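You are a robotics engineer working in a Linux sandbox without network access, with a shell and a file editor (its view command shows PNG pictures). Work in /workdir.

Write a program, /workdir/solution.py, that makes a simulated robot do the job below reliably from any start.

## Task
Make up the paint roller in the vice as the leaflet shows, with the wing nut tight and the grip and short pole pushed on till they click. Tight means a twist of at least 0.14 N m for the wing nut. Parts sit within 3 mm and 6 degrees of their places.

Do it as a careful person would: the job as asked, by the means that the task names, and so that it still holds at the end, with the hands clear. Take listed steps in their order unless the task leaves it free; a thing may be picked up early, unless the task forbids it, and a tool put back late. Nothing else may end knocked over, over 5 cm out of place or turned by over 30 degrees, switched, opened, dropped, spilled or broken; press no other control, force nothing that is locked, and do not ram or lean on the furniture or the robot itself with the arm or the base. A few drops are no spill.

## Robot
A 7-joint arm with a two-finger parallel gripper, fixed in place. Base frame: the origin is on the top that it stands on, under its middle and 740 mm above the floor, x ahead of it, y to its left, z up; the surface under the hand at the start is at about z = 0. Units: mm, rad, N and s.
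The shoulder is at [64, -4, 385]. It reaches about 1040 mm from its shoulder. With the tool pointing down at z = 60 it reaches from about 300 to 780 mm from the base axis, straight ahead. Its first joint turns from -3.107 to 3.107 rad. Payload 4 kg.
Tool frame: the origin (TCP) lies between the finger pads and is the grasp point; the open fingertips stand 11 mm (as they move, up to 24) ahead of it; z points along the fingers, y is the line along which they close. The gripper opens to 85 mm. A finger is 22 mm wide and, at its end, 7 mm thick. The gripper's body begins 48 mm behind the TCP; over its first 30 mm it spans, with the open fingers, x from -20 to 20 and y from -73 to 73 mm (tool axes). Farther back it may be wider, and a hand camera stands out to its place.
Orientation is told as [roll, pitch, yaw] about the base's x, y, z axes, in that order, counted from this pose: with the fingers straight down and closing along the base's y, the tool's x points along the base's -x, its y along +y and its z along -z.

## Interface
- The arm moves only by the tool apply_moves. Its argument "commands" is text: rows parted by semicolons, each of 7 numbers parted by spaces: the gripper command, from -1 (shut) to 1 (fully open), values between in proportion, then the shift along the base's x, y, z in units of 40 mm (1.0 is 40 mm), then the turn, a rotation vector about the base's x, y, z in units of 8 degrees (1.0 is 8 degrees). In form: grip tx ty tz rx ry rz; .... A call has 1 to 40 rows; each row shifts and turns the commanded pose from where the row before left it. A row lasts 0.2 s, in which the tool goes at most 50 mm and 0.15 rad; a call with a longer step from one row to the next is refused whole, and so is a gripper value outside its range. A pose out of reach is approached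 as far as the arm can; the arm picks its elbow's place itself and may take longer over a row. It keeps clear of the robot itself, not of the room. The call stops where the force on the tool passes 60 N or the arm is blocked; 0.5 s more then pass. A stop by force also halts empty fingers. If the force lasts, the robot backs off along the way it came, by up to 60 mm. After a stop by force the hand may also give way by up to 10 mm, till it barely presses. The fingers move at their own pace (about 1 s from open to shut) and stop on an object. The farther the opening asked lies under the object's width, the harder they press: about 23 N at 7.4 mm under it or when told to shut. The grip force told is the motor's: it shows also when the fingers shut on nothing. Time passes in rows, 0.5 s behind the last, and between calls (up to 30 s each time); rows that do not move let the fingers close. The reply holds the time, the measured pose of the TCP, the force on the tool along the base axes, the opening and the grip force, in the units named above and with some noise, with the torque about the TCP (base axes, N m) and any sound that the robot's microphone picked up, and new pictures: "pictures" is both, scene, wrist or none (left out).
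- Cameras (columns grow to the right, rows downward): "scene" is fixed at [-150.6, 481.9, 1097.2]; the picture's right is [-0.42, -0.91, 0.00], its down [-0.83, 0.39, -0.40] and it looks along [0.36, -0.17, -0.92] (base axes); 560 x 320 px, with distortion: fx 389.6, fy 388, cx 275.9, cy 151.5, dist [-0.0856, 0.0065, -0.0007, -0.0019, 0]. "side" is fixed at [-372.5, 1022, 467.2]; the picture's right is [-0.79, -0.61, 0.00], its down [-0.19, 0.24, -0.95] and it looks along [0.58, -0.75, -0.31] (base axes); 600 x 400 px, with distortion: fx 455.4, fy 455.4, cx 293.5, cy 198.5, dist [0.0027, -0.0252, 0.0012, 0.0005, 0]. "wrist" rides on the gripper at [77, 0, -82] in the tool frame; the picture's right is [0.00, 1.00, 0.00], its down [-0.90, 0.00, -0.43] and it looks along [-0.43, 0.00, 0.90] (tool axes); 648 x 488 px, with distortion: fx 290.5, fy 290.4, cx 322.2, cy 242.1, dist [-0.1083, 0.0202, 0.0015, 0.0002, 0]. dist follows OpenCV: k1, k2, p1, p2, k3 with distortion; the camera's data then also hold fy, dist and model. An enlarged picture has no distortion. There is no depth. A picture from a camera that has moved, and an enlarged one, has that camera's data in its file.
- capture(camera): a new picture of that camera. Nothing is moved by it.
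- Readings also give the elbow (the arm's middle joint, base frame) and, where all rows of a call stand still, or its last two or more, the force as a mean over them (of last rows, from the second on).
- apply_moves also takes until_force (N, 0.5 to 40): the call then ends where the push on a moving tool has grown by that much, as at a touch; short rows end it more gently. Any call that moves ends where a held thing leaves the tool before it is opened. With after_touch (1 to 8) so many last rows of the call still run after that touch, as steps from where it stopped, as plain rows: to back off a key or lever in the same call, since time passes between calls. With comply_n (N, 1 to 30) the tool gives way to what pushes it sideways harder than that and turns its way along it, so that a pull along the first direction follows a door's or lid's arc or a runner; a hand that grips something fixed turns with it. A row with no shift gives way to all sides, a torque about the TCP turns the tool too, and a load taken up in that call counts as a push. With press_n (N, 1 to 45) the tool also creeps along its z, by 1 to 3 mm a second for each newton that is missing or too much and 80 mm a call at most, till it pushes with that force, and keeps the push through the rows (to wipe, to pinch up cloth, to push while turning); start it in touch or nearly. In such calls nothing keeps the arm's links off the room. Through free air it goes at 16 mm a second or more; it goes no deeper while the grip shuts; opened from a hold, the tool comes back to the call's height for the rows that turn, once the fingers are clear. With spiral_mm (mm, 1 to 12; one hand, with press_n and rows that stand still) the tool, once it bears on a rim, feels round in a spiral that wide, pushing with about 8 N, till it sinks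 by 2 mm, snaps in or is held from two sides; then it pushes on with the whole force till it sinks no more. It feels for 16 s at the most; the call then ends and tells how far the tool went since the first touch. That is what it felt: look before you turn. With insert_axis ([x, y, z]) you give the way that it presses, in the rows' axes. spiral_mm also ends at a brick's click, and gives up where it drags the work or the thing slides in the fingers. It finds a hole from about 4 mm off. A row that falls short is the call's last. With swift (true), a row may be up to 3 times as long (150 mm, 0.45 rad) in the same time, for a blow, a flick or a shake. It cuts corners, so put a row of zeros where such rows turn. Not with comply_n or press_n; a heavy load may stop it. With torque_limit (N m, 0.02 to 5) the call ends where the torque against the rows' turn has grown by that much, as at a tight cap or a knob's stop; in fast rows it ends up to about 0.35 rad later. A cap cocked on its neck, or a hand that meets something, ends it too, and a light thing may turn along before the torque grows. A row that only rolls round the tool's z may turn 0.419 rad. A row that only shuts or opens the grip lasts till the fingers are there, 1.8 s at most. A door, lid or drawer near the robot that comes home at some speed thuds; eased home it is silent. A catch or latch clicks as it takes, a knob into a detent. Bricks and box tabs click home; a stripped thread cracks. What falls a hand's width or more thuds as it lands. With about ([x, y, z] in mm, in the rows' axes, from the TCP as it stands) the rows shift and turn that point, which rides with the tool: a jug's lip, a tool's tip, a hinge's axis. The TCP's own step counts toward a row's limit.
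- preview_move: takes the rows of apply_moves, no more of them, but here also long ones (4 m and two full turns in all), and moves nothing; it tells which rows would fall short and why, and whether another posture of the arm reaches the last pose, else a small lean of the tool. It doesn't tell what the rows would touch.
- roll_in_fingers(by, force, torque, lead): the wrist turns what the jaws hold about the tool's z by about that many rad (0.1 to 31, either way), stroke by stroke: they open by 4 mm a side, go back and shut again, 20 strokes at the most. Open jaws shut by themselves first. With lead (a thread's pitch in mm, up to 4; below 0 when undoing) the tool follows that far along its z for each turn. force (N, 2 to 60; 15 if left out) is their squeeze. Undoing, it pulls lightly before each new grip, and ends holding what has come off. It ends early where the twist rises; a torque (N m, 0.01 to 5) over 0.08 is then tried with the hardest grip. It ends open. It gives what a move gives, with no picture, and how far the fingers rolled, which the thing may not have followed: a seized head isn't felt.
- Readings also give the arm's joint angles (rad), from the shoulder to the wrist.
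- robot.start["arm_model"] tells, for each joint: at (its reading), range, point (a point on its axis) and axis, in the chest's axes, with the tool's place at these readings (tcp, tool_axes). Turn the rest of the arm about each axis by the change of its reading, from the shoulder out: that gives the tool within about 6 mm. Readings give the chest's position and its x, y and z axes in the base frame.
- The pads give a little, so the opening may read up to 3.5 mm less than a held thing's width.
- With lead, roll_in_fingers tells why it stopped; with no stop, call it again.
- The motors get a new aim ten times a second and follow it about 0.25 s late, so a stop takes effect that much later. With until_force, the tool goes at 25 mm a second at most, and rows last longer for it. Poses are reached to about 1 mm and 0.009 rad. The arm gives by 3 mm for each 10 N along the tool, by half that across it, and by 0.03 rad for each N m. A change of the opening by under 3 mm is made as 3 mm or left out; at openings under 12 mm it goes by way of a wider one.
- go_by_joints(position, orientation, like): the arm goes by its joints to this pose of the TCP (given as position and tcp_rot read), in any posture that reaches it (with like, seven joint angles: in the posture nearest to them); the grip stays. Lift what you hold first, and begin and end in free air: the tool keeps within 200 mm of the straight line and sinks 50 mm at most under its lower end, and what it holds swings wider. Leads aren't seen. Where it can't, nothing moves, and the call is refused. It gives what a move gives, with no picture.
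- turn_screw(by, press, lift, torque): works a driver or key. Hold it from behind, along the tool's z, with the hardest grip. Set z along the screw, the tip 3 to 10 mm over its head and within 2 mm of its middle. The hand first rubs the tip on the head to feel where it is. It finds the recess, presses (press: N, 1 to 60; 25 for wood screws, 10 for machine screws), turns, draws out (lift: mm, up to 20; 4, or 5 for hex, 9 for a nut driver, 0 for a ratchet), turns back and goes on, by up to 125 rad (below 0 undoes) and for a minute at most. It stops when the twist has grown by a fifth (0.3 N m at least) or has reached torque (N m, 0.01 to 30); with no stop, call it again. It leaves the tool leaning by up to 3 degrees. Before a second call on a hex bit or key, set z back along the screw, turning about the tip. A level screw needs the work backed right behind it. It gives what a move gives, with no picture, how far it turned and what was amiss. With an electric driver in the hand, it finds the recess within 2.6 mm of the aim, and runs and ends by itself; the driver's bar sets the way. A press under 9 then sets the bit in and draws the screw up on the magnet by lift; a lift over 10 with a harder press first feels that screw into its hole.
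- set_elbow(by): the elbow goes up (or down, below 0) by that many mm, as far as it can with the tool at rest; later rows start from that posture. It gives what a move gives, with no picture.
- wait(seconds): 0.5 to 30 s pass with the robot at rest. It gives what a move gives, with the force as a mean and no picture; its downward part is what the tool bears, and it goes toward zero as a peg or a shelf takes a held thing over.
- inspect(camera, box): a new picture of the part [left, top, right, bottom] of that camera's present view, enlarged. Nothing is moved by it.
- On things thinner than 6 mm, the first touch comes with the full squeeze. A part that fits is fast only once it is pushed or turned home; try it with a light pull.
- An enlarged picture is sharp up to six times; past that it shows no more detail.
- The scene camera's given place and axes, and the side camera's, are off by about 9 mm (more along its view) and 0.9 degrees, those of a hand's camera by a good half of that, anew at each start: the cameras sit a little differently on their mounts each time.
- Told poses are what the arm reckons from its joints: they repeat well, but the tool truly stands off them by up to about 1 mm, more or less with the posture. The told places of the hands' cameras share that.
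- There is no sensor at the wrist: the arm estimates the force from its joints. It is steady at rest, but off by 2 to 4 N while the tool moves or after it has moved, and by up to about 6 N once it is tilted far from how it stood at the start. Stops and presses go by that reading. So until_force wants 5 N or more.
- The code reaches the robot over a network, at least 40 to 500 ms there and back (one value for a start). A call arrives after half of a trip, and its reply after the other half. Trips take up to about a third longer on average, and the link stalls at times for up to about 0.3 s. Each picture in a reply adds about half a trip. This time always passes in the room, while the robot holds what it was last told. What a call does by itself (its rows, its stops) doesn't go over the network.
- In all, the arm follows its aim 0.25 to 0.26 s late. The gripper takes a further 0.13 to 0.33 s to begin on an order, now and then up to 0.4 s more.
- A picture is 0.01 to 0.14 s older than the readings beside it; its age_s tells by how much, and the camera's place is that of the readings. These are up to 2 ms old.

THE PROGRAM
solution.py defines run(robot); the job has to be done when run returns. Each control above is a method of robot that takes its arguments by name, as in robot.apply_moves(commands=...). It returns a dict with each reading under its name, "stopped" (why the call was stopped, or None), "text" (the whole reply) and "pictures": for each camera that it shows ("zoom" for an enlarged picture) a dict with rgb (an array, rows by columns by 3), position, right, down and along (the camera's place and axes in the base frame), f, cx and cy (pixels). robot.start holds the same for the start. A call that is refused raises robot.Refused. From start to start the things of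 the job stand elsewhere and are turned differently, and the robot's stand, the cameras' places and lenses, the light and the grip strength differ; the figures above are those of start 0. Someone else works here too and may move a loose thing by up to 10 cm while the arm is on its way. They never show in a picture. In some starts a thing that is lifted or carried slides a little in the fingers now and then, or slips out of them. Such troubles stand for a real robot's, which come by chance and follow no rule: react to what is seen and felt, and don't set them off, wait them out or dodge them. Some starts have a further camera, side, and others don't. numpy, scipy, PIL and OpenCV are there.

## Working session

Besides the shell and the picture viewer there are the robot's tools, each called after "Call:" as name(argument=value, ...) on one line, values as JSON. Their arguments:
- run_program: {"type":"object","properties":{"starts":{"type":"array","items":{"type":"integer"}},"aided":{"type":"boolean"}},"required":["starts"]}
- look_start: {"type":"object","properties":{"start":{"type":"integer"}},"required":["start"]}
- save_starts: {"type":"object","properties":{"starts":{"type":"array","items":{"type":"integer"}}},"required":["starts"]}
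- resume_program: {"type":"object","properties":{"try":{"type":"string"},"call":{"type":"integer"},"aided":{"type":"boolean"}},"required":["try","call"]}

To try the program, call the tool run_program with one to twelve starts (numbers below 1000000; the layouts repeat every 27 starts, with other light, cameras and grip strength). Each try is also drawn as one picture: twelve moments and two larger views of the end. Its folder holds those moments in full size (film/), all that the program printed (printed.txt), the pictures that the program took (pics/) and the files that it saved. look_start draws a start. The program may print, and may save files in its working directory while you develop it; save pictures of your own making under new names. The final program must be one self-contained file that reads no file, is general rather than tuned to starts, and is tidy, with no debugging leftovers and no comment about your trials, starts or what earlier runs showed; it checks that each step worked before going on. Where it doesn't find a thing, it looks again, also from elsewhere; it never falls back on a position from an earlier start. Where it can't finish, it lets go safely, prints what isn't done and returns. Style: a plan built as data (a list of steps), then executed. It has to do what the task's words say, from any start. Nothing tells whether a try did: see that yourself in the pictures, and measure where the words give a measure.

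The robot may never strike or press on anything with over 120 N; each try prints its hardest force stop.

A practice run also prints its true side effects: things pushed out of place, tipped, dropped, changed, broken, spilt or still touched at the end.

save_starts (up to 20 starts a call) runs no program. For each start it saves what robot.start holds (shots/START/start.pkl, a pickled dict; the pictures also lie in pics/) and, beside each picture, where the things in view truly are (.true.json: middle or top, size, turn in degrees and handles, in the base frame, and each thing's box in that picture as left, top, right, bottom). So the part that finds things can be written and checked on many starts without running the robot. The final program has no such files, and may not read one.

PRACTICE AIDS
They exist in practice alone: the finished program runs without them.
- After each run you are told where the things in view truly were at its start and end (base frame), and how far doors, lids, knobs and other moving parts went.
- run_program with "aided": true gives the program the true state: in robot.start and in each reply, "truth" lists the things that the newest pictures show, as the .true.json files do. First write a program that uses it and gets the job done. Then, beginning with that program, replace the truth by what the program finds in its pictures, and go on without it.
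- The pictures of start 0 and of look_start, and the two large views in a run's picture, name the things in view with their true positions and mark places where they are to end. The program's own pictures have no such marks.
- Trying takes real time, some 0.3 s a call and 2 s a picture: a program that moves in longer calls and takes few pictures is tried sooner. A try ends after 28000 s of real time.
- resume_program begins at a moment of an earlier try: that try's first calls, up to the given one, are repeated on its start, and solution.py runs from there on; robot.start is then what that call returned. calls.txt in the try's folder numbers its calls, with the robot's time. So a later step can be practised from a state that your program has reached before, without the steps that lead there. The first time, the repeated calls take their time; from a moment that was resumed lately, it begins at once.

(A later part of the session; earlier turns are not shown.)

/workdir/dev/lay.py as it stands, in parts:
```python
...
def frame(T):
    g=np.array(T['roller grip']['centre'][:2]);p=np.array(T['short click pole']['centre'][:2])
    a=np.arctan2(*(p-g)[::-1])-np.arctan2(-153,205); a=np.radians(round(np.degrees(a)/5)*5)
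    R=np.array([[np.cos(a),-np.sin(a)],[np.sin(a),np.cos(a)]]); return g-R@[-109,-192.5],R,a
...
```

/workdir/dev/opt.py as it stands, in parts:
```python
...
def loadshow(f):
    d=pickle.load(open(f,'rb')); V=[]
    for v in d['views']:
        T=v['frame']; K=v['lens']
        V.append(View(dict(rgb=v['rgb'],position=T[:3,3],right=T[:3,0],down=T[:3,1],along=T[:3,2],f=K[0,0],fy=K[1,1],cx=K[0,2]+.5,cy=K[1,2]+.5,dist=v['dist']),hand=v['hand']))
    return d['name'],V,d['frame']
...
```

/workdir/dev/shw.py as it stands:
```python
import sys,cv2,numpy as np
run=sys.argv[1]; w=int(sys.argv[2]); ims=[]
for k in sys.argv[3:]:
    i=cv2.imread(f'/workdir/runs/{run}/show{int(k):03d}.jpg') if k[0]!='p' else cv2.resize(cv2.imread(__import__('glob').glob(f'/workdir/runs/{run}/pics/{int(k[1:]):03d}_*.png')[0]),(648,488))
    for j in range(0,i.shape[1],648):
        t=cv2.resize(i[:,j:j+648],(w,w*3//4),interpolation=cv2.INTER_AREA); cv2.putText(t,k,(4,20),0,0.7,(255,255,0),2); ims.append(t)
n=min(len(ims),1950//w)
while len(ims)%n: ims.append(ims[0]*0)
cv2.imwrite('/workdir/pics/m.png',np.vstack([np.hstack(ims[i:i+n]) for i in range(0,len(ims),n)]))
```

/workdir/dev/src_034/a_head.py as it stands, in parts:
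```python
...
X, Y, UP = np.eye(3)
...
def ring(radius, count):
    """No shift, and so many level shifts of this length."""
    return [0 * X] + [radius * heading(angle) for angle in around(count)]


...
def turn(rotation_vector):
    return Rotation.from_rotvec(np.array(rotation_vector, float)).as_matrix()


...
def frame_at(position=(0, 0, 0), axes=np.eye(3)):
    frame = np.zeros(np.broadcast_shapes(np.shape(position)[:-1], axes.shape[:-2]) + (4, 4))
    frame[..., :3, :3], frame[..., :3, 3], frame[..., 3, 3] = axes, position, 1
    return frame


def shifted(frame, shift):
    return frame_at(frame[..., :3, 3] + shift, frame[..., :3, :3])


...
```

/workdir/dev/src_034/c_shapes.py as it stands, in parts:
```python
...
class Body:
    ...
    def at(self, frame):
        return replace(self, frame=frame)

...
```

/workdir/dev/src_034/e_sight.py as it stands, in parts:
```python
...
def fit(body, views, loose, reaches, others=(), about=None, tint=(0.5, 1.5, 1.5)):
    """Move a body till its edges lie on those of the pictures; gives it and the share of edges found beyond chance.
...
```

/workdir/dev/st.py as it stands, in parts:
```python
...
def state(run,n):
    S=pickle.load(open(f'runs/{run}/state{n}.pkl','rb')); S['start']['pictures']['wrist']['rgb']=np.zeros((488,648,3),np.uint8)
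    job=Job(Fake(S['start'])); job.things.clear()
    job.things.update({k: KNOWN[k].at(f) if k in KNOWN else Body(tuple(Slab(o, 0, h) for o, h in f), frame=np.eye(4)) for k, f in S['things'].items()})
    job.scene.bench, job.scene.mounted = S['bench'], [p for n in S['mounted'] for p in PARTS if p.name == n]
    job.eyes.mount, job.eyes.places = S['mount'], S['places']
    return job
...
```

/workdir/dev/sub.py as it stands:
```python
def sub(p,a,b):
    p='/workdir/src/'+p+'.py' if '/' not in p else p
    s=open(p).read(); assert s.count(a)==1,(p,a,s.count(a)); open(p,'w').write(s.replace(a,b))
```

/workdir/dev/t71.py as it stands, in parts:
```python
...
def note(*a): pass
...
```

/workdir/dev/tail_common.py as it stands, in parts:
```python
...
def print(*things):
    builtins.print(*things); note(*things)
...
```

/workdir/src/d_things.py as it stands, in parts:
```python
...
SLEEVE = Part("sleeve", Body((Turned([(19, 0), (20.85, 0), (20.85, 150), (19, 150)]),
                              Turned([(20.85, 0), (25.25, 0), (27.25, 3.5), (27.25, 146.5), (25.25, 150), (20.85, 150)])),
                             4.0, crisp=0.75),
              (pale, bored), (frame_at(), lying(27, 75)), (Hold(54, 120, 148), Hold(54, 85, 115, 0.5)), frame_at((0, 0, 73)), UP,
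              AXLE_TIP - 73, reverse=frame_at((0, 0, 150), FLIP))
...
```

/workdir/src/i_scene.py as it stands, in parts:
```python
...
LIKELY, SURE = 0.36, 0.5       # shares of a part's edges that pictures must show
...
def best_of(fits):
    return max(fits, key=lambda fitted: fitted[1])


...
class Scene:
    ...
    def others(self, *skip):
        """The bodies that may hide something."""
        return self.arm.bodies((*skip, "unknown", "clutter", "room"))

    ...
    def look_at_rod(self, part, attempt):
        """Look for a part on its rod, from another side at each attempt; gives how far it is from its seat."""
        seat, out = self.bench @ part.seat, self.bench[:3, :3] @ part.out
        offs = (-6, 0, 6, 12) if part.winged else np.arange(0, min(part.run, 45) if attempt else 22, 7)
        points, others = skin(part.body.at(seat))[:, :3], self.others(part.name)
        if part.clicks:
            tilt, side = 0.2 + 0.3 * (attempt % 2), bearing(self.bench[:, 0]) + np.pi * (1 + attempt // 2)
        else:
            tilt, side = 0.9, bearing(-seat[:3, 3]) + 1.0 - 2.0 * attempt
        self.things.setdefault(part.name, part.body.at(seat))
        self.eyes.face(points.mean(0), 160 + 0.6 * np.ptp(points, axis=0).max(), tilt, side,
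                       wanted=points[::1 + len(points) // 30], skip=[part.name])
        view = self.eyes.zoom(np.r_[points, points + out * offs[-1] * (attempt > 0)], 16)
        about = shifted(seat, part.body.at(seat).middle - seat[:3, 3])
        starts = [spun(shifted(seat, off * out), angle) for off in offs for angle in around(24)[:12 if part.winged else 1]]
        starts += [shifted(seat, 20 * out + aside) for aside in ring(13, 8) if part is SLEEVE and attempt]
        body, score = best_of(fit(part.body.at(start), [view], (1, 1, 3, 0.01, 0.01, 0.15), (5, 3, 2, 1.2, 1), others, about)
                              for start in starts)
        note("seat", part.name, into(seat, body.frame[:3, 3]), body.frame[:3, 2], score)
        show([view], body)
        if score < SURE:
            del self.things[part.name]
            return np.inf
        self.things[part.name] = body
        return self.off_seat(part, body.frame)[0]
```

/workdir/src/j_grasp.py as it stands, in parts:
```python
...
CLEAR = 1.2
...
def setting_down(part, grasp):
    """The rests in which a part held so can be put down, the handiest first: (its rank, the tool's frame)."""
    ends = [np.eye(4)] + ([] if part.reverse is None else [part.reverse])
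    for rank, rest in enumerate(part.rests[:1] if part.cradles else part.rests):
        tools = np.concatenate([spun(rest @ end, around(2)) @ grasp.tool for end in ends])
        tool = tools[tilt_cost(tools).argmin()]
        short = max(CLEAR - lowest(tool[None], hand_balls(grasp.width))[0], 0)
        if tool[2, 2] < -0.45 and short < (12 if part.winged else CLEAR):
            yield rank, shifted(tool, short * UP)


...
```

```bash
cd /workdir; grep -n "" runs/035_start108/log.txt | sed -n '1,200p' | cut -c1-220 | grep -v "press\|examine\|show" | tail -80
```

```text
1:[0s c0] ==== step 0 find the vice t 0.0
2:[0s c0] to drop ['grip', 'sleeve']
3:[14s c5] vice [257.16 407.96  15.  ] [260.38 448.88   0.68] 0.36
4:[14s c5] ==== step 1 find the parts t 5.2
5:[108s c41] bench [260.49 451.09  -0.77] 0.4 [ 1.16  2.28 -2.02  0.    0.   -0.  ]
6:[116s c41] leaflet [ 147.18 -150.96   -0.  ] 0.65
21:[586s c99] ==== step 2 measure the roller's wire t 273.3
22:[608s c117] wire [260.37 451.04  -1.02] [260.27 451.09 249.18] [260.52 295.77 147.01] 0.49
24:[609s c117] ==== step 3 put the spacer on the axle t 324.7
25:[642s c117] take spacer [[-0.64 -0.   -0.77] [11.21 -0.   25.83]] [ 0.    0.   47.33] 2.64
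26:[650s c124] confirm spacer [139.92 375.34   4.91] [ 0.08  0.83 -0.14] 0.0 0.78
28:[654s c133] shut 20.0 [ 0.22  0.11 -0.51] [-1.47  0.64  0.35]
29:[658s c135] bring 3.36 [260.33 451.06 101.8 ]
30:[666s c140] in hand spacer [-0.68 -0.08  0.33] [ 0.04  0.53 -0.04] [0.12 0.03 0.  ] 0.64 0.77
33:[669s c144]     apply_moves stopped in row 7: the force on the tool changed by as much as was aske None [262.8, 441.8, 275.4] [4.9, 1.1, 2.9]
35:[670s c145]     apply_moves stopped in row 4: the force on the tool changed by as much as was aske None [263.1, 441.8, 275.0] [4.3, -0.1, 3.4]
37:[671s c146]     apply_moves stopped in row 4: the force on the tool changed by as much as was aske None [263.1, 441.9, 275.1] [4.6, 1.9, 1.9]
39:[671s c146] thread [0. 0. 0.] 146.65
40:[673s c149] in hand spacer [-0.31  0.    0.38] [-0.01  2.06  0.01] [ 0.02  0.01 -0.  ] 0.53 0.76
43:[676s c153]     apply_moves stopped in row 7: the force on the tool changed by as much as was aske None [261.6, 442.7, 275.9] [2.4, 0.6, 0.5]
45:[676s c154]     apply_moves stopped in row 4: the force on the tool changed by as much as was aske None [262.0, 442.8, 275.7] [2.7, 0.2, 1.6]
47:[677s c155]     apply_moves stopped in row 4: the force on the tool changed by as much as was aske None [262.1, 442.9, 275.5] [2.3, 1.0, 1.8]
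49:[678s c156]     apply_moves stopped in row 4: the force on the tool changed by as much as was aske None [262.3, 442.8, 275.6] [2.8, 0.4, 3.0]
51:[678s c156] thread [0.  1.4 0. ] 147.42
52:[688s c159] in hand spacer [-1.31 -0.04  1.75] [ 0.02  4.28 -0.02] [-0.05 -0.01  0.  ] 0.52 0.75
56:[702s c165] thread [-0.  -1.4  0. ] -0.99
57:[710s c173] seat spacer [-0.1  -0.8   0.28] [-0. -0.  1.] 0.88
59:[710s c173] ==== step 4 put the lower hub on the axle t 435.4
60:[752s c173] take lower hub [[-0.64 -0.   -0.77] [15.96 -0.   31.15]] [ 0.    0.   56.38] 2.75
61:[764s c181] confirm lower hub [117.29 487.11  13.67] [-0.06 -0.1  -0.33] 0.0 0.72
63:[769s c190] shut 36.5 [-0.08 -0.26 -0.07] [ 3.72 -0.64  1.85]
64:[773s c192] bring 2.46 [260.33 451.06  95.55]
65:[783s c198] in hand lower hub [-0.14 -0.1  -0.59] [-0.05 -0.55  0.04] [ 0.03  0.01 -0.  ] 0.77 0.69
69:[797s c204] thread [0. 0. 0.] -2.4
70:[804s c211] seat lower hub [0.64 0.22 0.15] [-0.01  0.    1.  ] 0.71
72:[804s c211] ==== step 5 put the sleeve on the lower hub t 523.5
73:[810s c211] take sleeve [[ -0.   -0.   -1. ] [ -0.   -0.  141.6]] [ 0.    0.   65.34] 1.29
74:[817s c219] confirm sleeve [263.95 502.24  75.08] [ 0.41 -0.5   0.08] 0.0 0.68
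76:[821s c228] shut 53.6 [-0.04  0.15 -0.02] [0.07 0.79 0.01]
77:[825s c230] bring 0.15 [260.34 451.05  71.98]
78:[831s c233]     apply_moves  thud [261.9, 456.3, 414.4] [1.6, 0.8, -0.3]
79:[831s c233] DROPPED sleeve [261.9 456.3 414.4]
80:[831s c233] 
81:[831s c233] Trouble, trying to put the sleeve on the lower hub: dropped for practice.
82:[847s c241] seat sleeve [-10.33   8.55  22.85] [-0.  0.  1.] 0.18
100:[1203s c319] 
101:[1203s c319] Trouble, trying to put the sleeve on the lower hub: the sleeve is not to be found.
102:[1214s c322] seat sleeve [ 1.89 12.47 18.58] [-0.01  0.    1.  ] 0.16
116:[1507s c394] 
117:[1507s c394] Trouble, trying to put the sleeve on the lower hub: the sleeve is not to be found.
118:[1520s c398] seat sleeve [ 0.4 12.1 18.3] [0.   0.02 1.  ] 0.15
134:[1796s c474] 
135:[1796s c474] Trouble, trying to put the sleeve on the lower hub: the sleeve is not to be found.
136:[1805s c478] seat sleeve [ 1.91 11.95 18.83] [0.02 0.   1.  ] 0.14
148:[2017s c543] 
149:[2017s c543] Trouble, trying to put the sleeve on the lower hub: the sleeve is not to be found.
150:[2028s c548] seat sleeve [-0.98 12.35 20.39] [0.01 0.01 1.  ] 0.17
172:[2205s c637] 
173:[2205s c637] Trouble, trying to put the sleeve on the lower hub: the sleeve is not to be found.
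174:[2211s c641] seat sleeve [ 0.46 12.34 19.4 ] [0.01 0.01 1.  ] 0.12
192:[2396s c718] 
193:[2396s c718] Trouble, trying to put the sleeve on the lower hub: the sleeve is not to be found.
194:[2404s c722] seat sleeve [ 1.23 11.4  19.26] [0.02 0.01 1.  ] 0.15
```

```bash
cd /workdir; grep -n -A1 "seat sleeve" runs/035_start108/log.txt | cut -c1-200; cat dev/opt.py
```

```text
82:[847s c241] seat sleeve [-10.33   8.55  22.85] [-0.  0.  1.] 0.18
83-          show 18 [249.85 459.86 169.82] [([264.0, 460.0, 166.0], 50.0, 4)]
--
102:[1214s c322] seat sleeve [ 1.89 12.47 18.58] [-0.01  0.    1.  ] 0.16
103-          show 27 [261.82 463.82 165.56] [([264.0, 460.0, 166.0], 50.0, 4)]
--
118:[1520s c398] seat sleeve [ 0.4 12.1 18.3] [0.   0.02 1.  ] 0.15
119-          show 34 [260.91 464.42 165.27] [([264.0, 460.0, 166.0], 50.0, 4)]
--
136:[1805s c478] seat sleeve [ 1.91 11.95 18.83] [0.02 0.   1.  ] 0.14
137-          show 42 [263.38 463.37 165.8 ] [([264.0, 460.0, 166.0], 50.0, 4)]
--
150:[2028s c548] seat sleeve [-0.98 12.35 20.39] [0.01 0.01 1.  ] 0.17
151-          show 48 [260.31 464.09 167.36] [([264.0, 460.0, 166.0], 50.0, 4)]
--
174:[2211s c641] seat sleeve [ 0.46 12.34 19.4 ] [0.01 0.01 1.  ] 0.12
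175-          show 59 [261.31 463.96 166.37] [([264.0, 460.0, 166.0], 50.0, 4)]
--
194:[2404s c722] seat sleeve [ 1.23 11.4  19.26] [0.02 0.01 1.  ] 0.15
195-          show 68 [263.27 463.52 166.22] [([264.0, 460.0, 166.0], 50.0, 4)]
--
212:[2576s c800] seat sleeve [ 0.37 11.48 19.46] [0.01 0.02 1.  ] 0.18
213-          show 76 [261.72 464.27 166.41] [([264.0, 460.0, 166.0], 50.0, 4)]
--
228:[2746s c873] seat sleeve [ 6.64  8.92 18.58] [-0.    0.02  1.  ] 0.19
229-          show 83 [266.64 461.85 165.53] [([264.0, 460.0, 166.0], 50.0, 4)]
--
244:[2895s c949] seat sleeve [-0.3   1.71 26.81] [ 0. -0.  1.] 0.18
245-          show 90 [260.11 452.55 173.79] [([264.0, 460.0, 166.0], 50.0, 4)]
--
262:[3051s c1028] seat sleeve [-1.14 13.22 20.16] [ 0.01 -0.    1.  ] 0.18
263-          show 98 [259.74 464.01 167.14] [([264.0, 460.0, 166.0], 50.0, 4)]
exec(open('dev/lib.py').read())
def loadshow(f):
    d=pickle.load(open(f,'rb')); V=[]
    for v in d['views']:
        T=v['frame']; K=v['lens']
        V.append(View(dict(rgb=v['rgb'],position=T[:3,3],right=T[:3,0],down=T[:3,1],along=T[:3,2],f=K[0,0],fy=K[1,1],cx=K[0,2]+.5,cy=K[1,2]+.5,dist=v['dist']),hand=v['hand']))
    return d['name'],V,d['frame']
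def sets(word,least,pat='runs/020_*/show*.pkl'):
    out=[]
    for f in sorted(glob.glob(pat)):
        n=pickle.load(open(f,'rb'))['name']
        if any(word in x for x in n if isinstance(x,str)) and [x for x in n if isinstance(x,float)][-1]>least: out.append(loadshow(f)[1:])
    return out
def tune(make,p,S,steps=(.5,.25,.12),loose=(1,1,1,.01,.01,.01),reach=(1.5,1,.7)):
    p=np.array(p,float); F=[f for _,f in S]
    def ev(p):
        r=[fit(make(p).at(f),V,loose,reach) for (V,_),f in zip(S,F)]
        return np.mean([s for _,s in r]),[b.frame for b,_ in r]
    best,F=ev(p); print('start',best)
    for st in steps:
        for rep in range(2):
            for i in range(len(p)):
                for sg in (1,-1):
                    q=p.copy(); q[i]+=sg*st; r,G=ev(q)
                    if r>best+1e-3: p,best=q,r; break
            best,F=ev(p)
        print(p.round(2).tolist(),round(best,3),flush=True)
    print([make(p).at(f).middle.round(1).tolist() for f in F])
    return p,F
```

```bash
cd /workdir; python3 dev/shw.py 035_start108 640 18 27 34 42 48 59
```

```text
(no output)
```

View /workdir/pics/m.png

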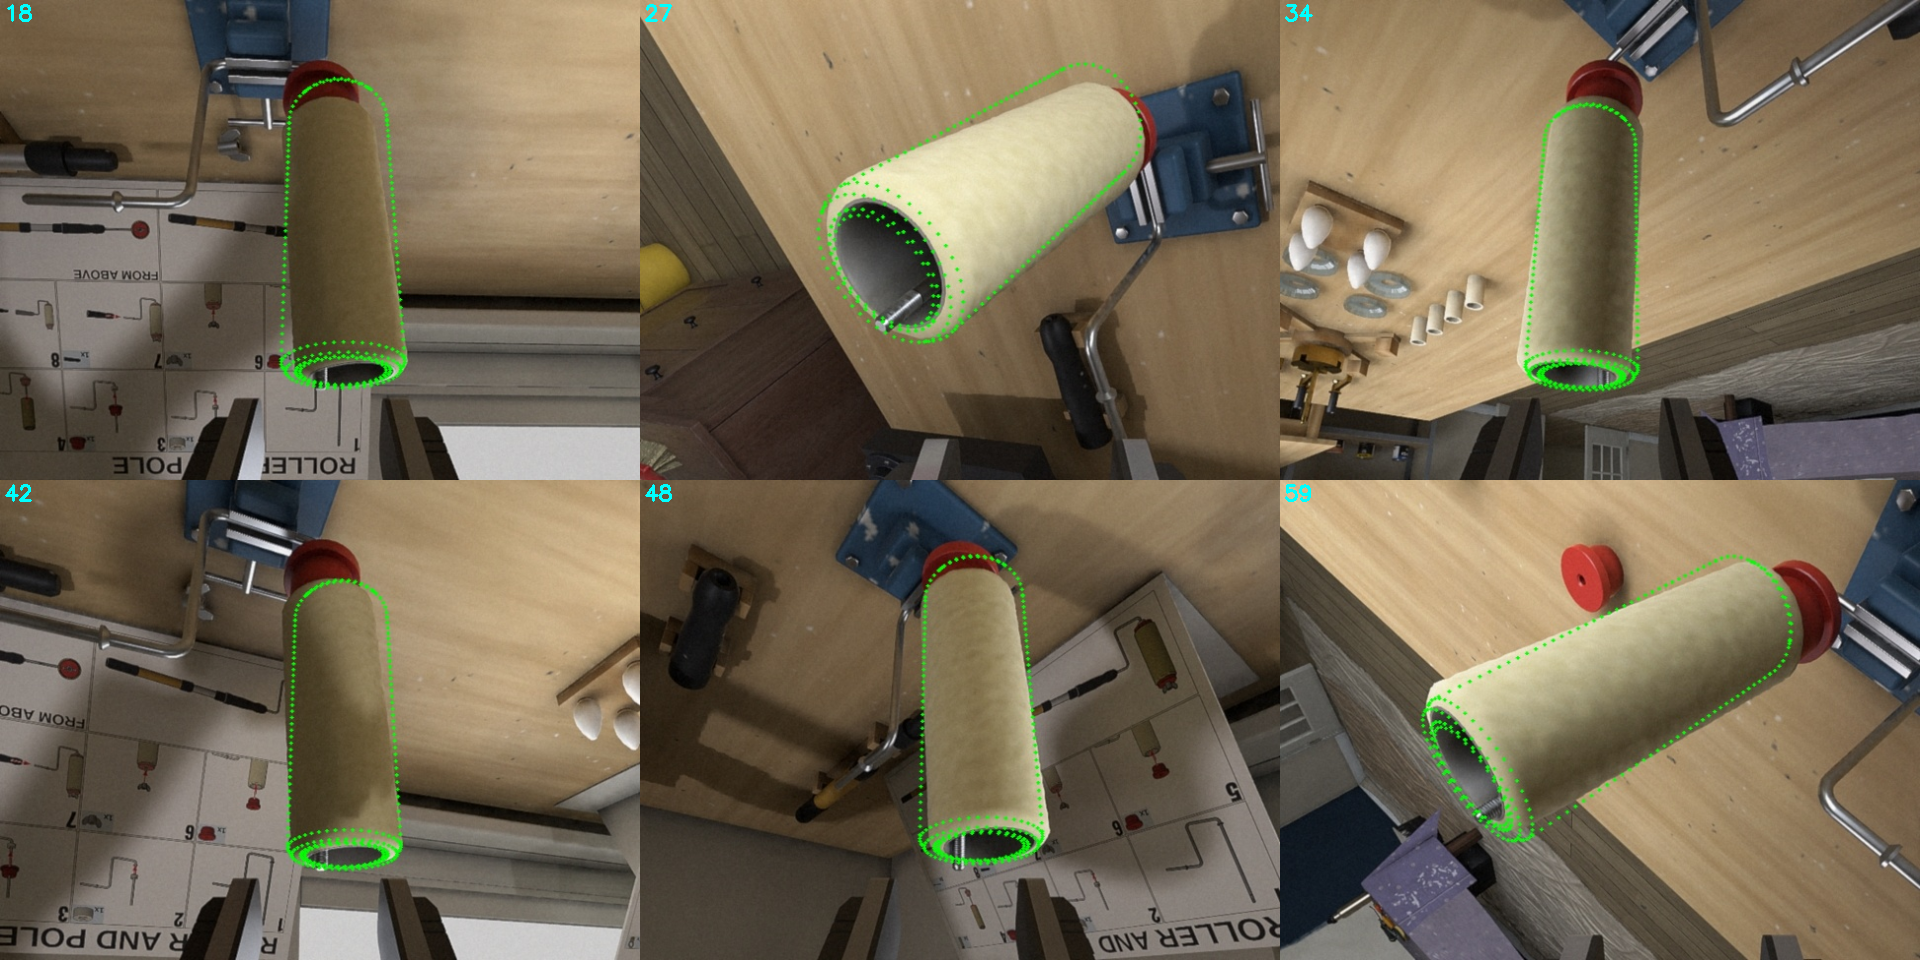

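```bash
cd /workdir; cat > dev/t72.py <<'E'
exec(open('dev/st.py').read())
job=state('035_start108',5); sc=job.scene; part=SLEEVE
seat,out=sc.bench@part.seat,sc.bench[:3,:3]@part.out; others=sc.others('sleeve')
for no in (18,27,34,42,48,59,68,76,83,90,98):
    n,V,fr=loadshow(f'runs/035_start108/show{no:03d}.pkl')
    t=time.time() if 'time' in dir() else 0
    starts=[frame_at(seat[:3,3]+18*out+aside*0.4,turn(np.cross(UP,aside)*0.6/150)@seat[:3,:3]) for aside in ring(16,8)[1:]]
    b,s=best_of(fit(part.body.at(st),V,(3,3,3,.05,.05,0),(8,5,3,2,1.2,1),others) for st in starts)
    print(no,b.middle,b.frame[:3,3]-seat[:3,3],b.frame[:3,2],round(s,2))
E
python3 dev/t72.py
```

```text
18 [265.28 460.33 165.49] [ 1.7   3.41 18.81] [0.04 0.08 1.  ] 0.54
27 [264.18 460.87 165.95] [ 2.16  4.31 19.19] [0.02 0.07 1.  ] 0.67
34 [263.94 461.27 165.18] [ 2.4   4.   18.46] [0.02 0.08 1.  ] 0.64
42 [265.44 460.81 165.41] [ 1.95  3.58 18.75] [0.04 0.08 1.  ] 0.58
48 [263.4  460.63 166.12] [ 0.95  4.2  19.37] [0.03 0.07 1.  ] 0.57
59 [264.35 461.13 165.92] [ 2.23  4.6  19.16] [0.02 0.07 1.  ] 0.68
68 [265.48 460.92 165.38] [ 2.4   3.56 18.72] [0.04 0.08 1.  ] 0.6
76 [264.12 460.3  165.46] [ 1.14  3.97 18.72] [0.04 0.07 1.  ] 0.65
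83 [264.21 460.93 165.34] [ 2.41  3.88 18.61] [0.02 0.08 1.  ] 0.67
90 [264.42 460.28 165.68] [ 1.94  3.38 18.96] [0.03 0.08 1.  ] 0.67
98 [263.39 461.17 165.9 ] [ 0.96  4.86 19.13] [0.03 0.07 1.  ] 0.71
```

```bash
cd /workdir; cat > /tmp/e1.py <<'E'
exec(open('dev/sub.py').read())
sub('i_scene','''        starts += [shifted(seat, 20 * out + aside) for aside in ring(13, 8) if part is SLEEVE and attempt]
''','')
sub('i_scene','''                              for start in starts)
        note("seat"''','''                              for start in starts)
        if score < SURE and part is SLEEVE:
            perched = [frame_at(seat[:3, 3] + 18 * out + 5 * way, turn(0.07 * np.cross(out, way))) for way in ring(1, 8)]
            body, score = best_of(fit(part.body.at(start), [view], (3, 3, 3, 0.05, 0.05, 0), (8, 5, 3, 2, 1.2, 1), others)
                                  for start in perched)
        note("seat"''')
sub('j_grasp','''short < (12 if part.winged else CLEAR)''','''short < (12 if part.winged and rank == 1 else CLEAR)''')
E
python3 /tmp/e1.py; grep -n "" runs/035_start118/log.txt | cut -c1-230 | sed -n '/step 7/,/step 8/p' | grep -v "press"
```

```text
160:[1836s c550] ==== step 7 put the wing nut on the axle t 1501.1
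161:[1843s c550] take wing nut [[  0.87   0.     0.5 ] [-17.43  -0.    13.9 ]] [ 0.    0.   49.48] 2.68
162:[1853s c559] confirm wing nut [440.03  29.16   6.82] [-0.27  0.37 -0.18] 0.0 0.68
163:          show 41 [440.03  29.16   6.82] [([440.0, 32.0, 7.0], 171.0, 90)]
164:[1859s c568] shut 36.0 [ 1.   -0.67  0.77] [-0.84  0.34  1.79]
165:[1862s c570] 
166:[1862s c570] Trouble, trying to put the wing nut on the axle: the wing nut cannot be mounted as it is held.
167:[1888s c587] take wing nut [[  1.    0.   -0. ] [-13.2  -0.   18.5]] [ 0.    0.   49.05] 1.73
168:[1893s c594] confirm wing nut [411.53 338.42   6.89] [-0.15  0.97 -0.11] -0.31 0.65
169:          show 42 [411.53 338.42   6.89] [([413.0, 341.0, 7.0], 151.0, 90)]
170:[1893s c594] 
171:[1893s c594] Trouble, trying to put the wing nut on the axle: the wing nut lies a little differently now.
172:[1894s c594] take wing nut [[  1.   -0.   -0. ] [-15.2  -0.   18.5]] [ 0.    0.   48.95] 1.54
173:[1898s c599] confirm wing nut [411.29 338.31   6.83] [-0.25 -0.11 -0.06] -0.31 0.64
174:          show 43 [411.29 338.31   6.83] [([413.0, 341.0, 7.0], 151.0, 90)]
175:[1902s c607] touch [-0.06 -0.16 -4.53] [-2.34 -2.27  5.48]
176:[1902s c608] touch [-0.06 -0.16 -4.53] [-2.34 -2.27  5.5 ]
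177:[1904s c611] shut 35.7 [0.64 0.04 2.53] [-2.43 -2.08  4.65]
178:[1907s c613] bring 2.64 [574.46 133.99 236.97]
179:[1925s c616]     go_by_joints the held thing left the tool; the commanded pose is now the measured o thud [692.0, 225.3, 229.8] [-1.5, -0.3, 0.5]
180:[1925s c616] 
181:[1925s c616] Trouble, trying to put the wing nut on the axle: a move ended early: the held thing left the tool; the commanded pose is now the measured one.
182:[1946s c625] seat wing nut [ 1.74  1.79 -6.89] [0. 0. 1.] 0.16
183:          show 44 [576.95 134.02 238.13] []
184:[2019s c656] examine pole [ 397.3  -178.31   30.  ] [-0.71 -0.71  0.  ] 0.52 [0.52, 0.2, 0.15, 0.08, 0.08, 0.06]
185:          show 45 [ 397.3  -178.31   30.  ] [([397.0, -178.0, 30.0], 135.0, 90)]
186:[2039s c665] examine grip [360.06  75.35  30.  ] [-0.71 -0.71  0.  ] 0.81 [0.48, 0.48, 0.4, 0.19, 0.16, 0.13]
187:          show 46 [360.06  75.35  30.  ] [([359.0, 75.0, 30.0], 138.0, 90)]
188:[2073s c674] examine wing nut [830.54 165.4    7.  ] [ 0.64 -0.77  0.  ] 0.58 [0.34, 0.33, 0.19, 0.14, 0.13, 0.11]
189:          show 47 [830.54 165.4    7.  ] [([832.0, 163.0, 7.0], 39.0, 90)]
190:[2084s c674] take wing nut [[  0.64  -0.     0.77] [-16.24  -0.     8.57]] [ 0.    0.   50.15] 4.27
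191:[2091s c679] confirm wing nut [829.91 166.13   6.89] [-0.64  0.73 -0.11] -0.31 0.67
192:          show 48 [829.91 166.13   6.89] [([832.0, 163.0, 7.0], 39.0, 90)]
193:[2094s c685] touch [ 1.04  0.44 -3.03] [-4.23 -0.97  3.72]
194:[2095s c686] touch [ 1.04  0.44 -3.03] [-4.24 -0.94  3.77]
195:[2097s c689] shut 35.7 [-1.32 -1.34  1.13] [-3.39 -1.59  1.6 ]
196:[2099s c691] 
197:[2099s c691] Trouble, trying to put the wing nut on the axle: the wing nut cannot be mounted as it is held.
198:[2115s c694]     go_by_joints the held thing left the tool; the commanded pose is now the measured o thud [808.0, 194.6, 175.7] [-3.0, -1.2, -3.2]
199:[2115s c694] 
200:[2115s c694] Trouble, trying to put the wing nut on the axle: a move ended early: the held thing left the tool; the commanded pose is now the measured one.
201:[2124s c701] seat wing nut [-1.07 -0.87 -2.06] [-0.  0.  1.] 0.15
202:          show 49 [573.08 134.17 242.95] []
203:[2185s c734] examine pole [ 397.44 -177.9    30.  ] [-0.71 -0.71  0.  ] 0.52 [0.47, 0.22, 0.22, 0.18, 0.07, 0.07]
204:          show 50 [ 397.44 -177.9    30.  ] [([397.0, -178.0, 30.0], 135.0, 90)]
205:[2205s c743] examine grip [359.99  75.21  30.  ] [-0.71 -0.71  0.  ] 0.81 [0.59, 0.59, 0.5, 0.22, 0.18, 0.16]
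206:          show 51 [359.99  75.21  30.  ] [([359.0, 75.0, 30.0], 138.0, 90)]
207:[2231s c753] examine wing nut [862.11 178.67   7.  ] [0.64 0.76 0.  ] 0.61 [0.37, 0.34, 0.21, 0.19, 0.19, 0.16]
208:          show 52 [862.11 178.67   7.  ] [([863.0, 181.0, 7.0], 140.0, 90)]
209:[2238s c753] take wing nut [[  0.87  -0.     0.5 ] [-20.16   0.    12.17]] [ 0.    0.   49.35] 3.33
210:[2244s c758] confirm wing nut [861.47 178.15   6.8 ] [-0.64 -0.52 -0.2 ] 0.31 0.63
211:          show 53 [861.47 178.15   6.8 ] [([863.0, 181.0, 7.0], 140.0, 90)]
212:[2248s c766] touch [-0.02  0.21 -4.02] [-2.16  0.11  2.89]
213:[2248s c767] touch [-0.02  0.21 -4.02] [-2.15  0.11  2.98]
214:[2250s c770] shut 35.7 [-1.09 -0.3   1.93] [-1.03  0.56  2.4 ]
215:[2252s c772] 
216:[2252s c772] Trouble, trying to put the wing nut on the axle: the wing nut cannot be mounted as it is held.
217:[2276s c791] take wing nut [[  0.94   0.    -0.34] [-12.4   -0.    15.01]] [ 0.   0.  60.2] 1.92
218:[2282s c799] confirm wing nut [413.25 341.44  17.55] [ 2.64  2.91 -0.05] 0.31 0.09
219:          show 54 [413.25 341.44  17.55] [([417.0, 343.0, 7.0], 113.0, 90)]
220:[2282s c799] 
221:[2282s c799] Trouble, trying to put the wing nut on the axle: the wing nut is no longer where it was seen.
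222:[2290s c804] seat wing nut [ 1.85 -2.76 -1.77] [0. 0. 1.] 0.12
223:          show 55 [573.79 130.74 243.25] []
224:[2343s c837] examine pole [ 397.42 -177.81   30.  ] [-0.71 -0.71  0.  ] 0.53 [0.51, 0.24, 0.17, 0.14, 0.13, 0.07]
225:          show 56 [ 397.42 -177.81   30.  ] [([397.0, -178.0, 30.0], 135.0, 90)]
226:[2361s c846] examine grip [360.01  75.1   30.  ] [-0.71 -0.71  0.  ] 0.82 [0.66, 0.66, 0.54, 0.22, 0.17, 0.15]
227:          show 57 [360.01  75.1   30.  ] [([359.0, 75.0, 30.0], 138.0, 90)]
228:[2394s c854] examine wing nut [414.75 341.87   7.  ] [0.92 0.38 0.  ] 0.6 [0.4, 0.4, 0.38, 0.23, 0.1, 0.1]
229:          show 58 [414.75 341.87   7.  ] [([417.0, 343.0, 7.0], 113.0, 90)]
230:[2403s c854] take wing nut [[  1.   -0.   -0. ] [-15.2  -0.   18.5]] [ 0.    0.   48.95] 1.76
231:[2410s c859] confirm wing nut [414.81 341.63   6.82] [ 0.06 -0.24 -0.18] -0.31 0.61
232:          show 59 [414.81 341.63   6.82] [([417.0, 343.0, 7.0], 113.0, 90)]
233:[2413s c867] touch [ 0.51 -0.13 -4.22] [-1.72 -1.9   5.7 ]
234:[2413s c868] touch [ 0.51 -0.13 -4.22] [-1.7  -1.89  5.68]
235:[2415s c871] shut 35.7 [0.76 0.03 2.32] [-0.65 -1.23  4.46]
236:[2416s c873] bring 2.64 [574.46 133.99 236.97]
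237:[2427s c879] 
238:[2427s c879] Trouble, trying to put the wing nut on the axle: the wing nut is not in the fingers as it was.
239:[2464s c898] take wing nut [[  0.94  -0.    -0.34] [-12.4   -0.    15.01]] [ 0.   0.  60.2] 1.7
240:[2468s c904] confirm wing nut [409.45 340.5   17.49] [-0.76  0.5  -0.  ] 0.0 0.01
241:          show 60 [409.45 340.5   17.49] [([390.0, 342.0, 11.0], -2.0, 0)]
242:[2469s c904] 
243:[2469s c904] Trouble, trying to put the wing nut on the axle: the wing nut is no longer where it was seen.
244:[2480s c908] seat wing nut [ 0.98  2.76 -0.83] [ 0. -0.  1.] 0.15
245:          show 61 [577.12 135.23 244.19] []
246:[2543s c943] examine pole [ 397.4  -177.93   30.  ] [-0.71 -0.71  0.  ] 0.54 [0.52, 0.24, 0.19, 0.14, 0.13, 0.06]
247:          show 62 [ 397.4  -177.93   30.  ] [([397.0, -178.0, 30.0], 135.0, 90)]
248:[2563s c952] examine grip [359.86  75.38  30.  ] [-0.71 -0.71  0.  ] 0.81 [0.65, 0.64, 0.64, 0.21, 0.16, 0.15]
249:          show 63 [359.86  75.38  30.  ] [([359.0, 75.0, 30.0], 138.0, 90)]
250:[2591s c960] examine wing nut [390.1  341.72   8.05] [0. 0. 1.] 0.54 [0.38, 0.38, 0.37, 0.37, 0.36, 0.36]
251:          show 64 [390.1  341.72   8.05] [([390.0, 342.0, 11.0], -2.0, 0)]
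252:[2598s c960] take wing nut [[-0.  -0.  -1. ] [-0.  -0.  26.7]] [ 0.    0.   55.95] 1.79
253:[2604s c967] confirm wing nut [389.73 341.81   8.07] [-0.37  0.09  0.02] 0.0 0.6
254:          show 65 [389.73 341.81   8.07] [([390.0, 342.0, 11.0], -2.0, 0)]
255:[2609s c976] shut 35.7 [ 0.42  0.12 -0.08] [-0.52 -2.52  0.75]
256:[2611s c978] bring 0.46 [574.46 133.99 236.97]
257:[2619s c984] in hand wing nut [-0.35  0.25 -0.39] [ 1.07  0.21 -0.23] [-0.81  0.01  0.  ] 0.66 0.69
258:          show 66 [575.25 133.24 277.72] [([574.0, 133.0, 280.0], 179.0, 2)]
260:[2623s c988]     apply_moves stopped in row 15: the force on the tool changed by as much as was ask None [572.5, 135.2, 264.8] [-1.7, -1.5, 2.4]
264:[2624s c990] thread [0. 0. 0.] 1.53
265:[2635s c998] seat wing nut [-0.38 -1.27  0.7 ] [0. 0. 1.] 0.78
266:          show 67 [573.29 133.39 245.72] [([573.0, 134.0, 249.0], 179.0, 0)]
267:[2635s c998] ==== step 8 tighten the wing nut t 2642.7
```

```bash
cd /workdir; for f in runs/0[23]*/log.txt; do if grep -q "\] touch" $f; then echo "== $f"; grep -v "show\|press\|stopped in row" $f | grep -B2 -A5 "\] touch" | grep -v "\] $" | cut -c1-170 | grep -v "^--" | awk '!/touch/ || !seen++ {print} /shut/ {seen=0}'; fi; done | tail -150
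```

```text
== runs/026_start34/log.txt
[453s c512] take wing nut [[  1.   -0.   -0. ] [-15.2   0.   18.5]] [ 0.    0.   48.95] 1.74
[457s c518] confirm wing nut [281.36 662.63   6.94] [ 0.11 -0.22 -0.06] 0.31 0.63
[462s c526] touch [ 0.19  0.39 -3.74] [-0.26 -1.46  4.3 ]
[463s c530] shut 35.7 [ 0.3  -0.99  1.84] [-1.09 -1.09  2.27]
[465s c532] bring 2.79 [309.27 401.03 236.71]
[476s c534] hop refused [ 1.1   0.96  0.09  0.9   0.56  0.36 -0.9 ] [ 0.93  0.85  0.09  1.19  1.28 -0.49 -0.69] [558.4 749.  371.7] [500.56 751.96 421.11]
[482s c540]     go_by_joints the held thing left the tool; the commanded pose is now the measured o thud [316.2, 388.1, 294.3] [-0.1, 0.5, -0.4]
[650s c627] take wing nut [[  1.   -0.   -0. ] [-15.2  -0.   18.5]] [ 0.    0.   48.95] 1.64
[654s c632] confirm wing nut [414.84 557.7    6.9 ] [ 0.6  -0.44 -0.1 ] -0.31 0.64
[657s c640] touch [ 0.5   0.65 -3.9 ] [-0.69 -2.48  4.07]
[658s c644] shut 35.7 [ 1.63 -0.04  1.9 ] [ 0.77 -0.48  2.53]
[660s c646] bring 2.69 [309.27 401.03 236.71]
[671s c647]     go_by_joints the held thing left the tool; the commanded pose is now the measured o thud [523.7, 621.0, 261.9] [2.3, 0.1, 2.3]
[671s c647] Trouble, trying to put the wing nut on the axle: a move ended early: the held thing left the tool; the commanded pose is now the measured one.
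== runs/027_start37/log.txt
[265s c414] to drop []
[267s c418] confirm wing nut [410.01 343.75   6.81] [-0.08  0.38 -0.13] 0.31 0.67
[270s c426] touch [ 0.55  0.4  -4.11] [-0.28 -0.32  5.  ]
[272s c430] shut 35.6 [-1.01 -0.54  2.31] [-0.02 -0.01  3.11]
[274s c434] creep wing nut 1127.8 35.6 [-13.61   0.24  15.47] [-0.01 -0.97 -0.25] [ 1.   -0.01 -0.  ] 0.77
[276s c437] creep wing nut 1134.1 35.6 [-13.59   0.25  15.5 ] [-0.01 -0.97 -0.25] [ 1.   -0.01 -0.01] 0.77
[279s c440] creep wing nut 1140.4 35.6 [-13.57   0.24  15.47] [-0.01 -0.97 -0.25] [ 1.   -0.   -0.01] 0.77
[281s c443] creep wing nut 1146.8 35.6 [-13.62   0.24  15.46] [-0.01 -0.97 -0.25] [ 1.   -0.01 -0.  ] 0.77
== runs/028_start37/log.txt
[83s c463] take wing nut [[  1.   -0.   -0. ] [-15.2   0.   18.5]] [ 0.    0.   48.95] 1.93
[89s c470] confirm wing nut [410.2  343.76   6.89] [-0.48 -0.11 -0.11] 0.31 0.68
[92s c478] touch [ 0.24 -0.41 -4.19] [ 0.24 -0.37  4.42]
[93s c482] shut 35.6 [ 0.31 -0.25  2.29] [0.36 1.7  4.07]
[95s c484] bring 2.69 [573.72 134.5  236.97]
[103s c491] in hand wing nut [ 1.33 -0.04  1.14] [-2.34  0.12  0.25] [-0.63  0.2   0.  ] 0.77 0.78
[108s c498] thread [0. 0. 0.] 1.07
[117s c506] seat wing nut [-0.28 -0.89  0.62] [-0.  0.  1.] 0.8
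== runs/030_start64/log.txt
[963s c324] take wing nut [[  1.   -0.   -0. ] [-15.2   0.   18.5]] [ 0.    0.   48.95] 1.55
[966s c329] confirm wing nut [408.06 341.11   6.73] [-0.03  0.38 -0.13] 0.31 0.62
[969s c337] touch [ 0.08 -0.06 -3.93] [-1.04 -0.04  4.96]
[971s c341] shut 35.5 [ 0.05 -0.68  2.03] [1.32 1.46 3.64]
[972s c343] bring 2.62 [572.75 134.02 238.09]
[977s c348] in hand wing nut [ 0.13 -0.33  0.17] [-2.29  0.21 -0.51] [-0.08 -0.04 -0.  ] 0.76 0.74
[980s c354] thread [0. 0. 0.] 0.38
[993s c362] seat wing nut [-0.37  0.78  0.72] [-0. -0.  1.] 0.7
== runs/033_start40/log.txt
[615s c637] take wing nut [[  0.98   0.    -0.17] [-13.32   0.    22.17]] [ 0.    0.   49.41] 3.37
[632s c646] confirm wing nut [257.23 266.17   7.06] [-0.05 -0.2   0.06] -0.31 0.71
[635s c654] touch [-0.04  0.24 -3.68] [1.13 0.54 4.81]
[636s c658] shut 13.3 [-0.99 -1.27 -1.37] [ 3.76 -3.55 11.86]
[638s c662] Trouble, trying to put the wing nut on the axle: the fingers did not shut on the wing nut.
[652s c669] seat wing nut [-0.66  0.08  0.5 ] [-0.01 -0.    1.  ] 0.16
[693s c704] examine pole [406.43  53.7   30.  ] [-0. -1.  0.] 0.73 [0.69, 0.27, 0.08, 0.06, 0.06, 0.06]
[897s c790] take wing nut [[  1.   -0.   -0. ] [-15.2   0.   18.5]] [ 0.    0.   48.95] 1.88
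[901s c796] confirm wing nut [188.16 318.82   7.04] [-0.33  0.52  0.04] -0.31 0.68
[904s c804] touch [ 0.29  0.28 -4.24] [2.2 1.2 0.8]
[905s c808] shut 35.7 [-0.17  0.46  2.24] [1.71 2.03 3.95]
[906s c810] bring 2.6 [310.72 399.99 237.34]
[916s c817] in hand wing nut [0.81 0.22 0.96] [ 2.02  0.19 -0.08] [-0.55 -0.17 -0.01] 0.74 0.76
[919s c822] thread [0. 0. 0.] 1.66
[927s c830] seat wing nut [-0.16 -1.06  0.64] [0. 0. 1.] 0.77
== runs/035_start112/log.txt
[1942s c760] take wing nut [[-0.98  0.   -0.17] [13.32  0.   22.17]] [ 0.    0.   49.41] 2.24
[1947s c765] confirm wing nut [514.19  93.37   6.87] [-0.15  0.17 -0.13] 0.31 0.66
[1951s c773] touch [ 0.29  0.69 -3.79] [1.68 0.89 4.11]
[1952s c777] shut 13.7 [0.68 0.46 0.52] [ 2.55 -0.41 -0.35]
[1955s c781] Trouble, trying to put the wing nut on the axle: the fingers did not shut on the wing nut.
[1967s c785] seat wing nut [-0.07  0.33 -5.2 ] [-0.   -0.01  1.  ] 0.18
[2035s c824] examine pole [671.8  -98.96  30.  ] [ 0.71 -0.71  0.  ] 0.76 [0.68, 0.25, 0.17, 0.16, 0.1, 0.08]
== runs/035_start118/log.txt
[1894s c594] take wing nut [[  1.   -0.   -0. ] [-15.2  -0.   18.5]] [ 0.    0.   48.95] 1.54
[1898s c599] confirm wing nut [411.29 338.31   6.83] [-0.25 -0.11 -0.06] -0.31 0.64
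[1902s c607] touch [-0.06 -0.16 -4.53] [-2.34 -2.27  5.48]
[1904s c611] shut 35.7 [0.64 0.04 2.53] [-2.43 -2.08  4.65]
[1907s c613] bring 2.64 [574.46 133.99 236.97]
[1925s c616]     go_by_joints the held thing left the tool; the commanded pose is now the measured o thud [692.0, 225.3, 229.8] [-1.5, -0.3, 0.5]
[1925s c616] Trouble, trying to put the wing nut on the axle: a move ended early: the held thing left the tool; the commanded pose is now the measured one.
[2084s c674] take wing nut [[  0.64  -0.     0.77] [-16.24  -0.     8.57]] [ 0.    0.   50.15] 4.27
[2091s c679] confirm wing nut [829.91 166.13   6.89] [-0.64  0.73 -0.11] -0.31 0.67
[2094s c685] touch [ 1.04  0.44 -3.03] [-4.23 -0.97  3.72]
[2097s c689] shut 35.7 [-1.32 -1.34  1.13] [-3.39 -1.59  1.6 ]
[2099s c691] Trouble, trying to put the wing nut on the axle: the wing nut cannot be mounted as it is held.
[2115s c694]     go_by_joints the held thing left the tool; the commanded pose is now the measured o thud [808.0, 194.6, 175.7] [-3.0, -1.2, -3.2]
[2238s c753] take wing nut [[  0.87  -0.     0.5 ] [-20.16   0.    12.17]] [ 0.    0.   49.35] 3.33
[2244s c758] confirm wing nut [861.47 178.15   6.8 ] [-0.64 -0.52 -0.2 ] 0.31 0.63
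[2248s c766] touch [-0.02  0.21 -4.02] [-2.16  0.11  2.89]
[2250s c770] shut 35.7 [-1.09 -0.3   1.93] [-1.03  0.56  2.4 ]
[2252s c772] Trouble, trying to put the wing nut on the axle: the wing nut cannot be mounted as it is held.
[2276s c791] take wing nut [[  0.94   0.    -0.34] [-12.4   -0.    15.01]] [ 0.   0.  60.2] 1.92
[2282s c799] confirm wing nut [413.25 341.44  17.55] [ 2.64  2.91 -0.05] 0.31 0.09
[2403s c854] take wing nut [[  1.   -0.   -0. ] [-15.2  -0.   18.5]] [ 0.    0.   48.95] 1.76
[2410s c859] confirm wing nut [414.81 341.63   6.82] [ 0.06 -0.24 -0.18] -0.31 0.61
[2413s c867] touch [ 0.51 -0.13 -4.22] [-1.72 -1.9   5.7 ]
[2415s c871] shut 35.7 [0.76 0.03 2.32] [-0.65 -1.23  4.46]
[2416s c873] bring 2.64 [574.46 133.99 236.97]
[2427s c879] Trouble, trying to put the wing nut on the axle: the wing nut is not in the fingers as it was.
[2464s c898] take wing nut [[  0.94  -0.    -0.34] [-12.4   -0.    15.01]] [ 0.   0.  60.2] 1.7
== runs/035_start94/log.txt
[1622s c466] take wing nut [[-1.   0.   0. ] [15.2 -0.  18.5]] [ 0.    0.   48.95] 1.96
[1628s c473] confirm wing nut [346.01 521.08   7.03] [ 0.08 -0.01  0.03] -0.31 0.63
[1633s c481] touch [ 0.07  0.05 -4.33] [ 1.33 -1.23  4.76]
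[1635s c485] shut 35.6 [0.75 0.25 2.43] [ 1.61 -1.26  4.15]
[1638s c487] bring 2.49 [310.26 399.85 237.03]
[1657s c492] in hand wing nut [0.11 0.03 0.78] [-1.89  0.61 -0.67] [0. 0. 0.] 0.2 0.7
[1661s c496] thread [0. 0. 0.] -0.05
[1683s c504] seat wing nut [ 0.13 -0.5   0.5 ] [ 0. -0.  1.] 0.77
```

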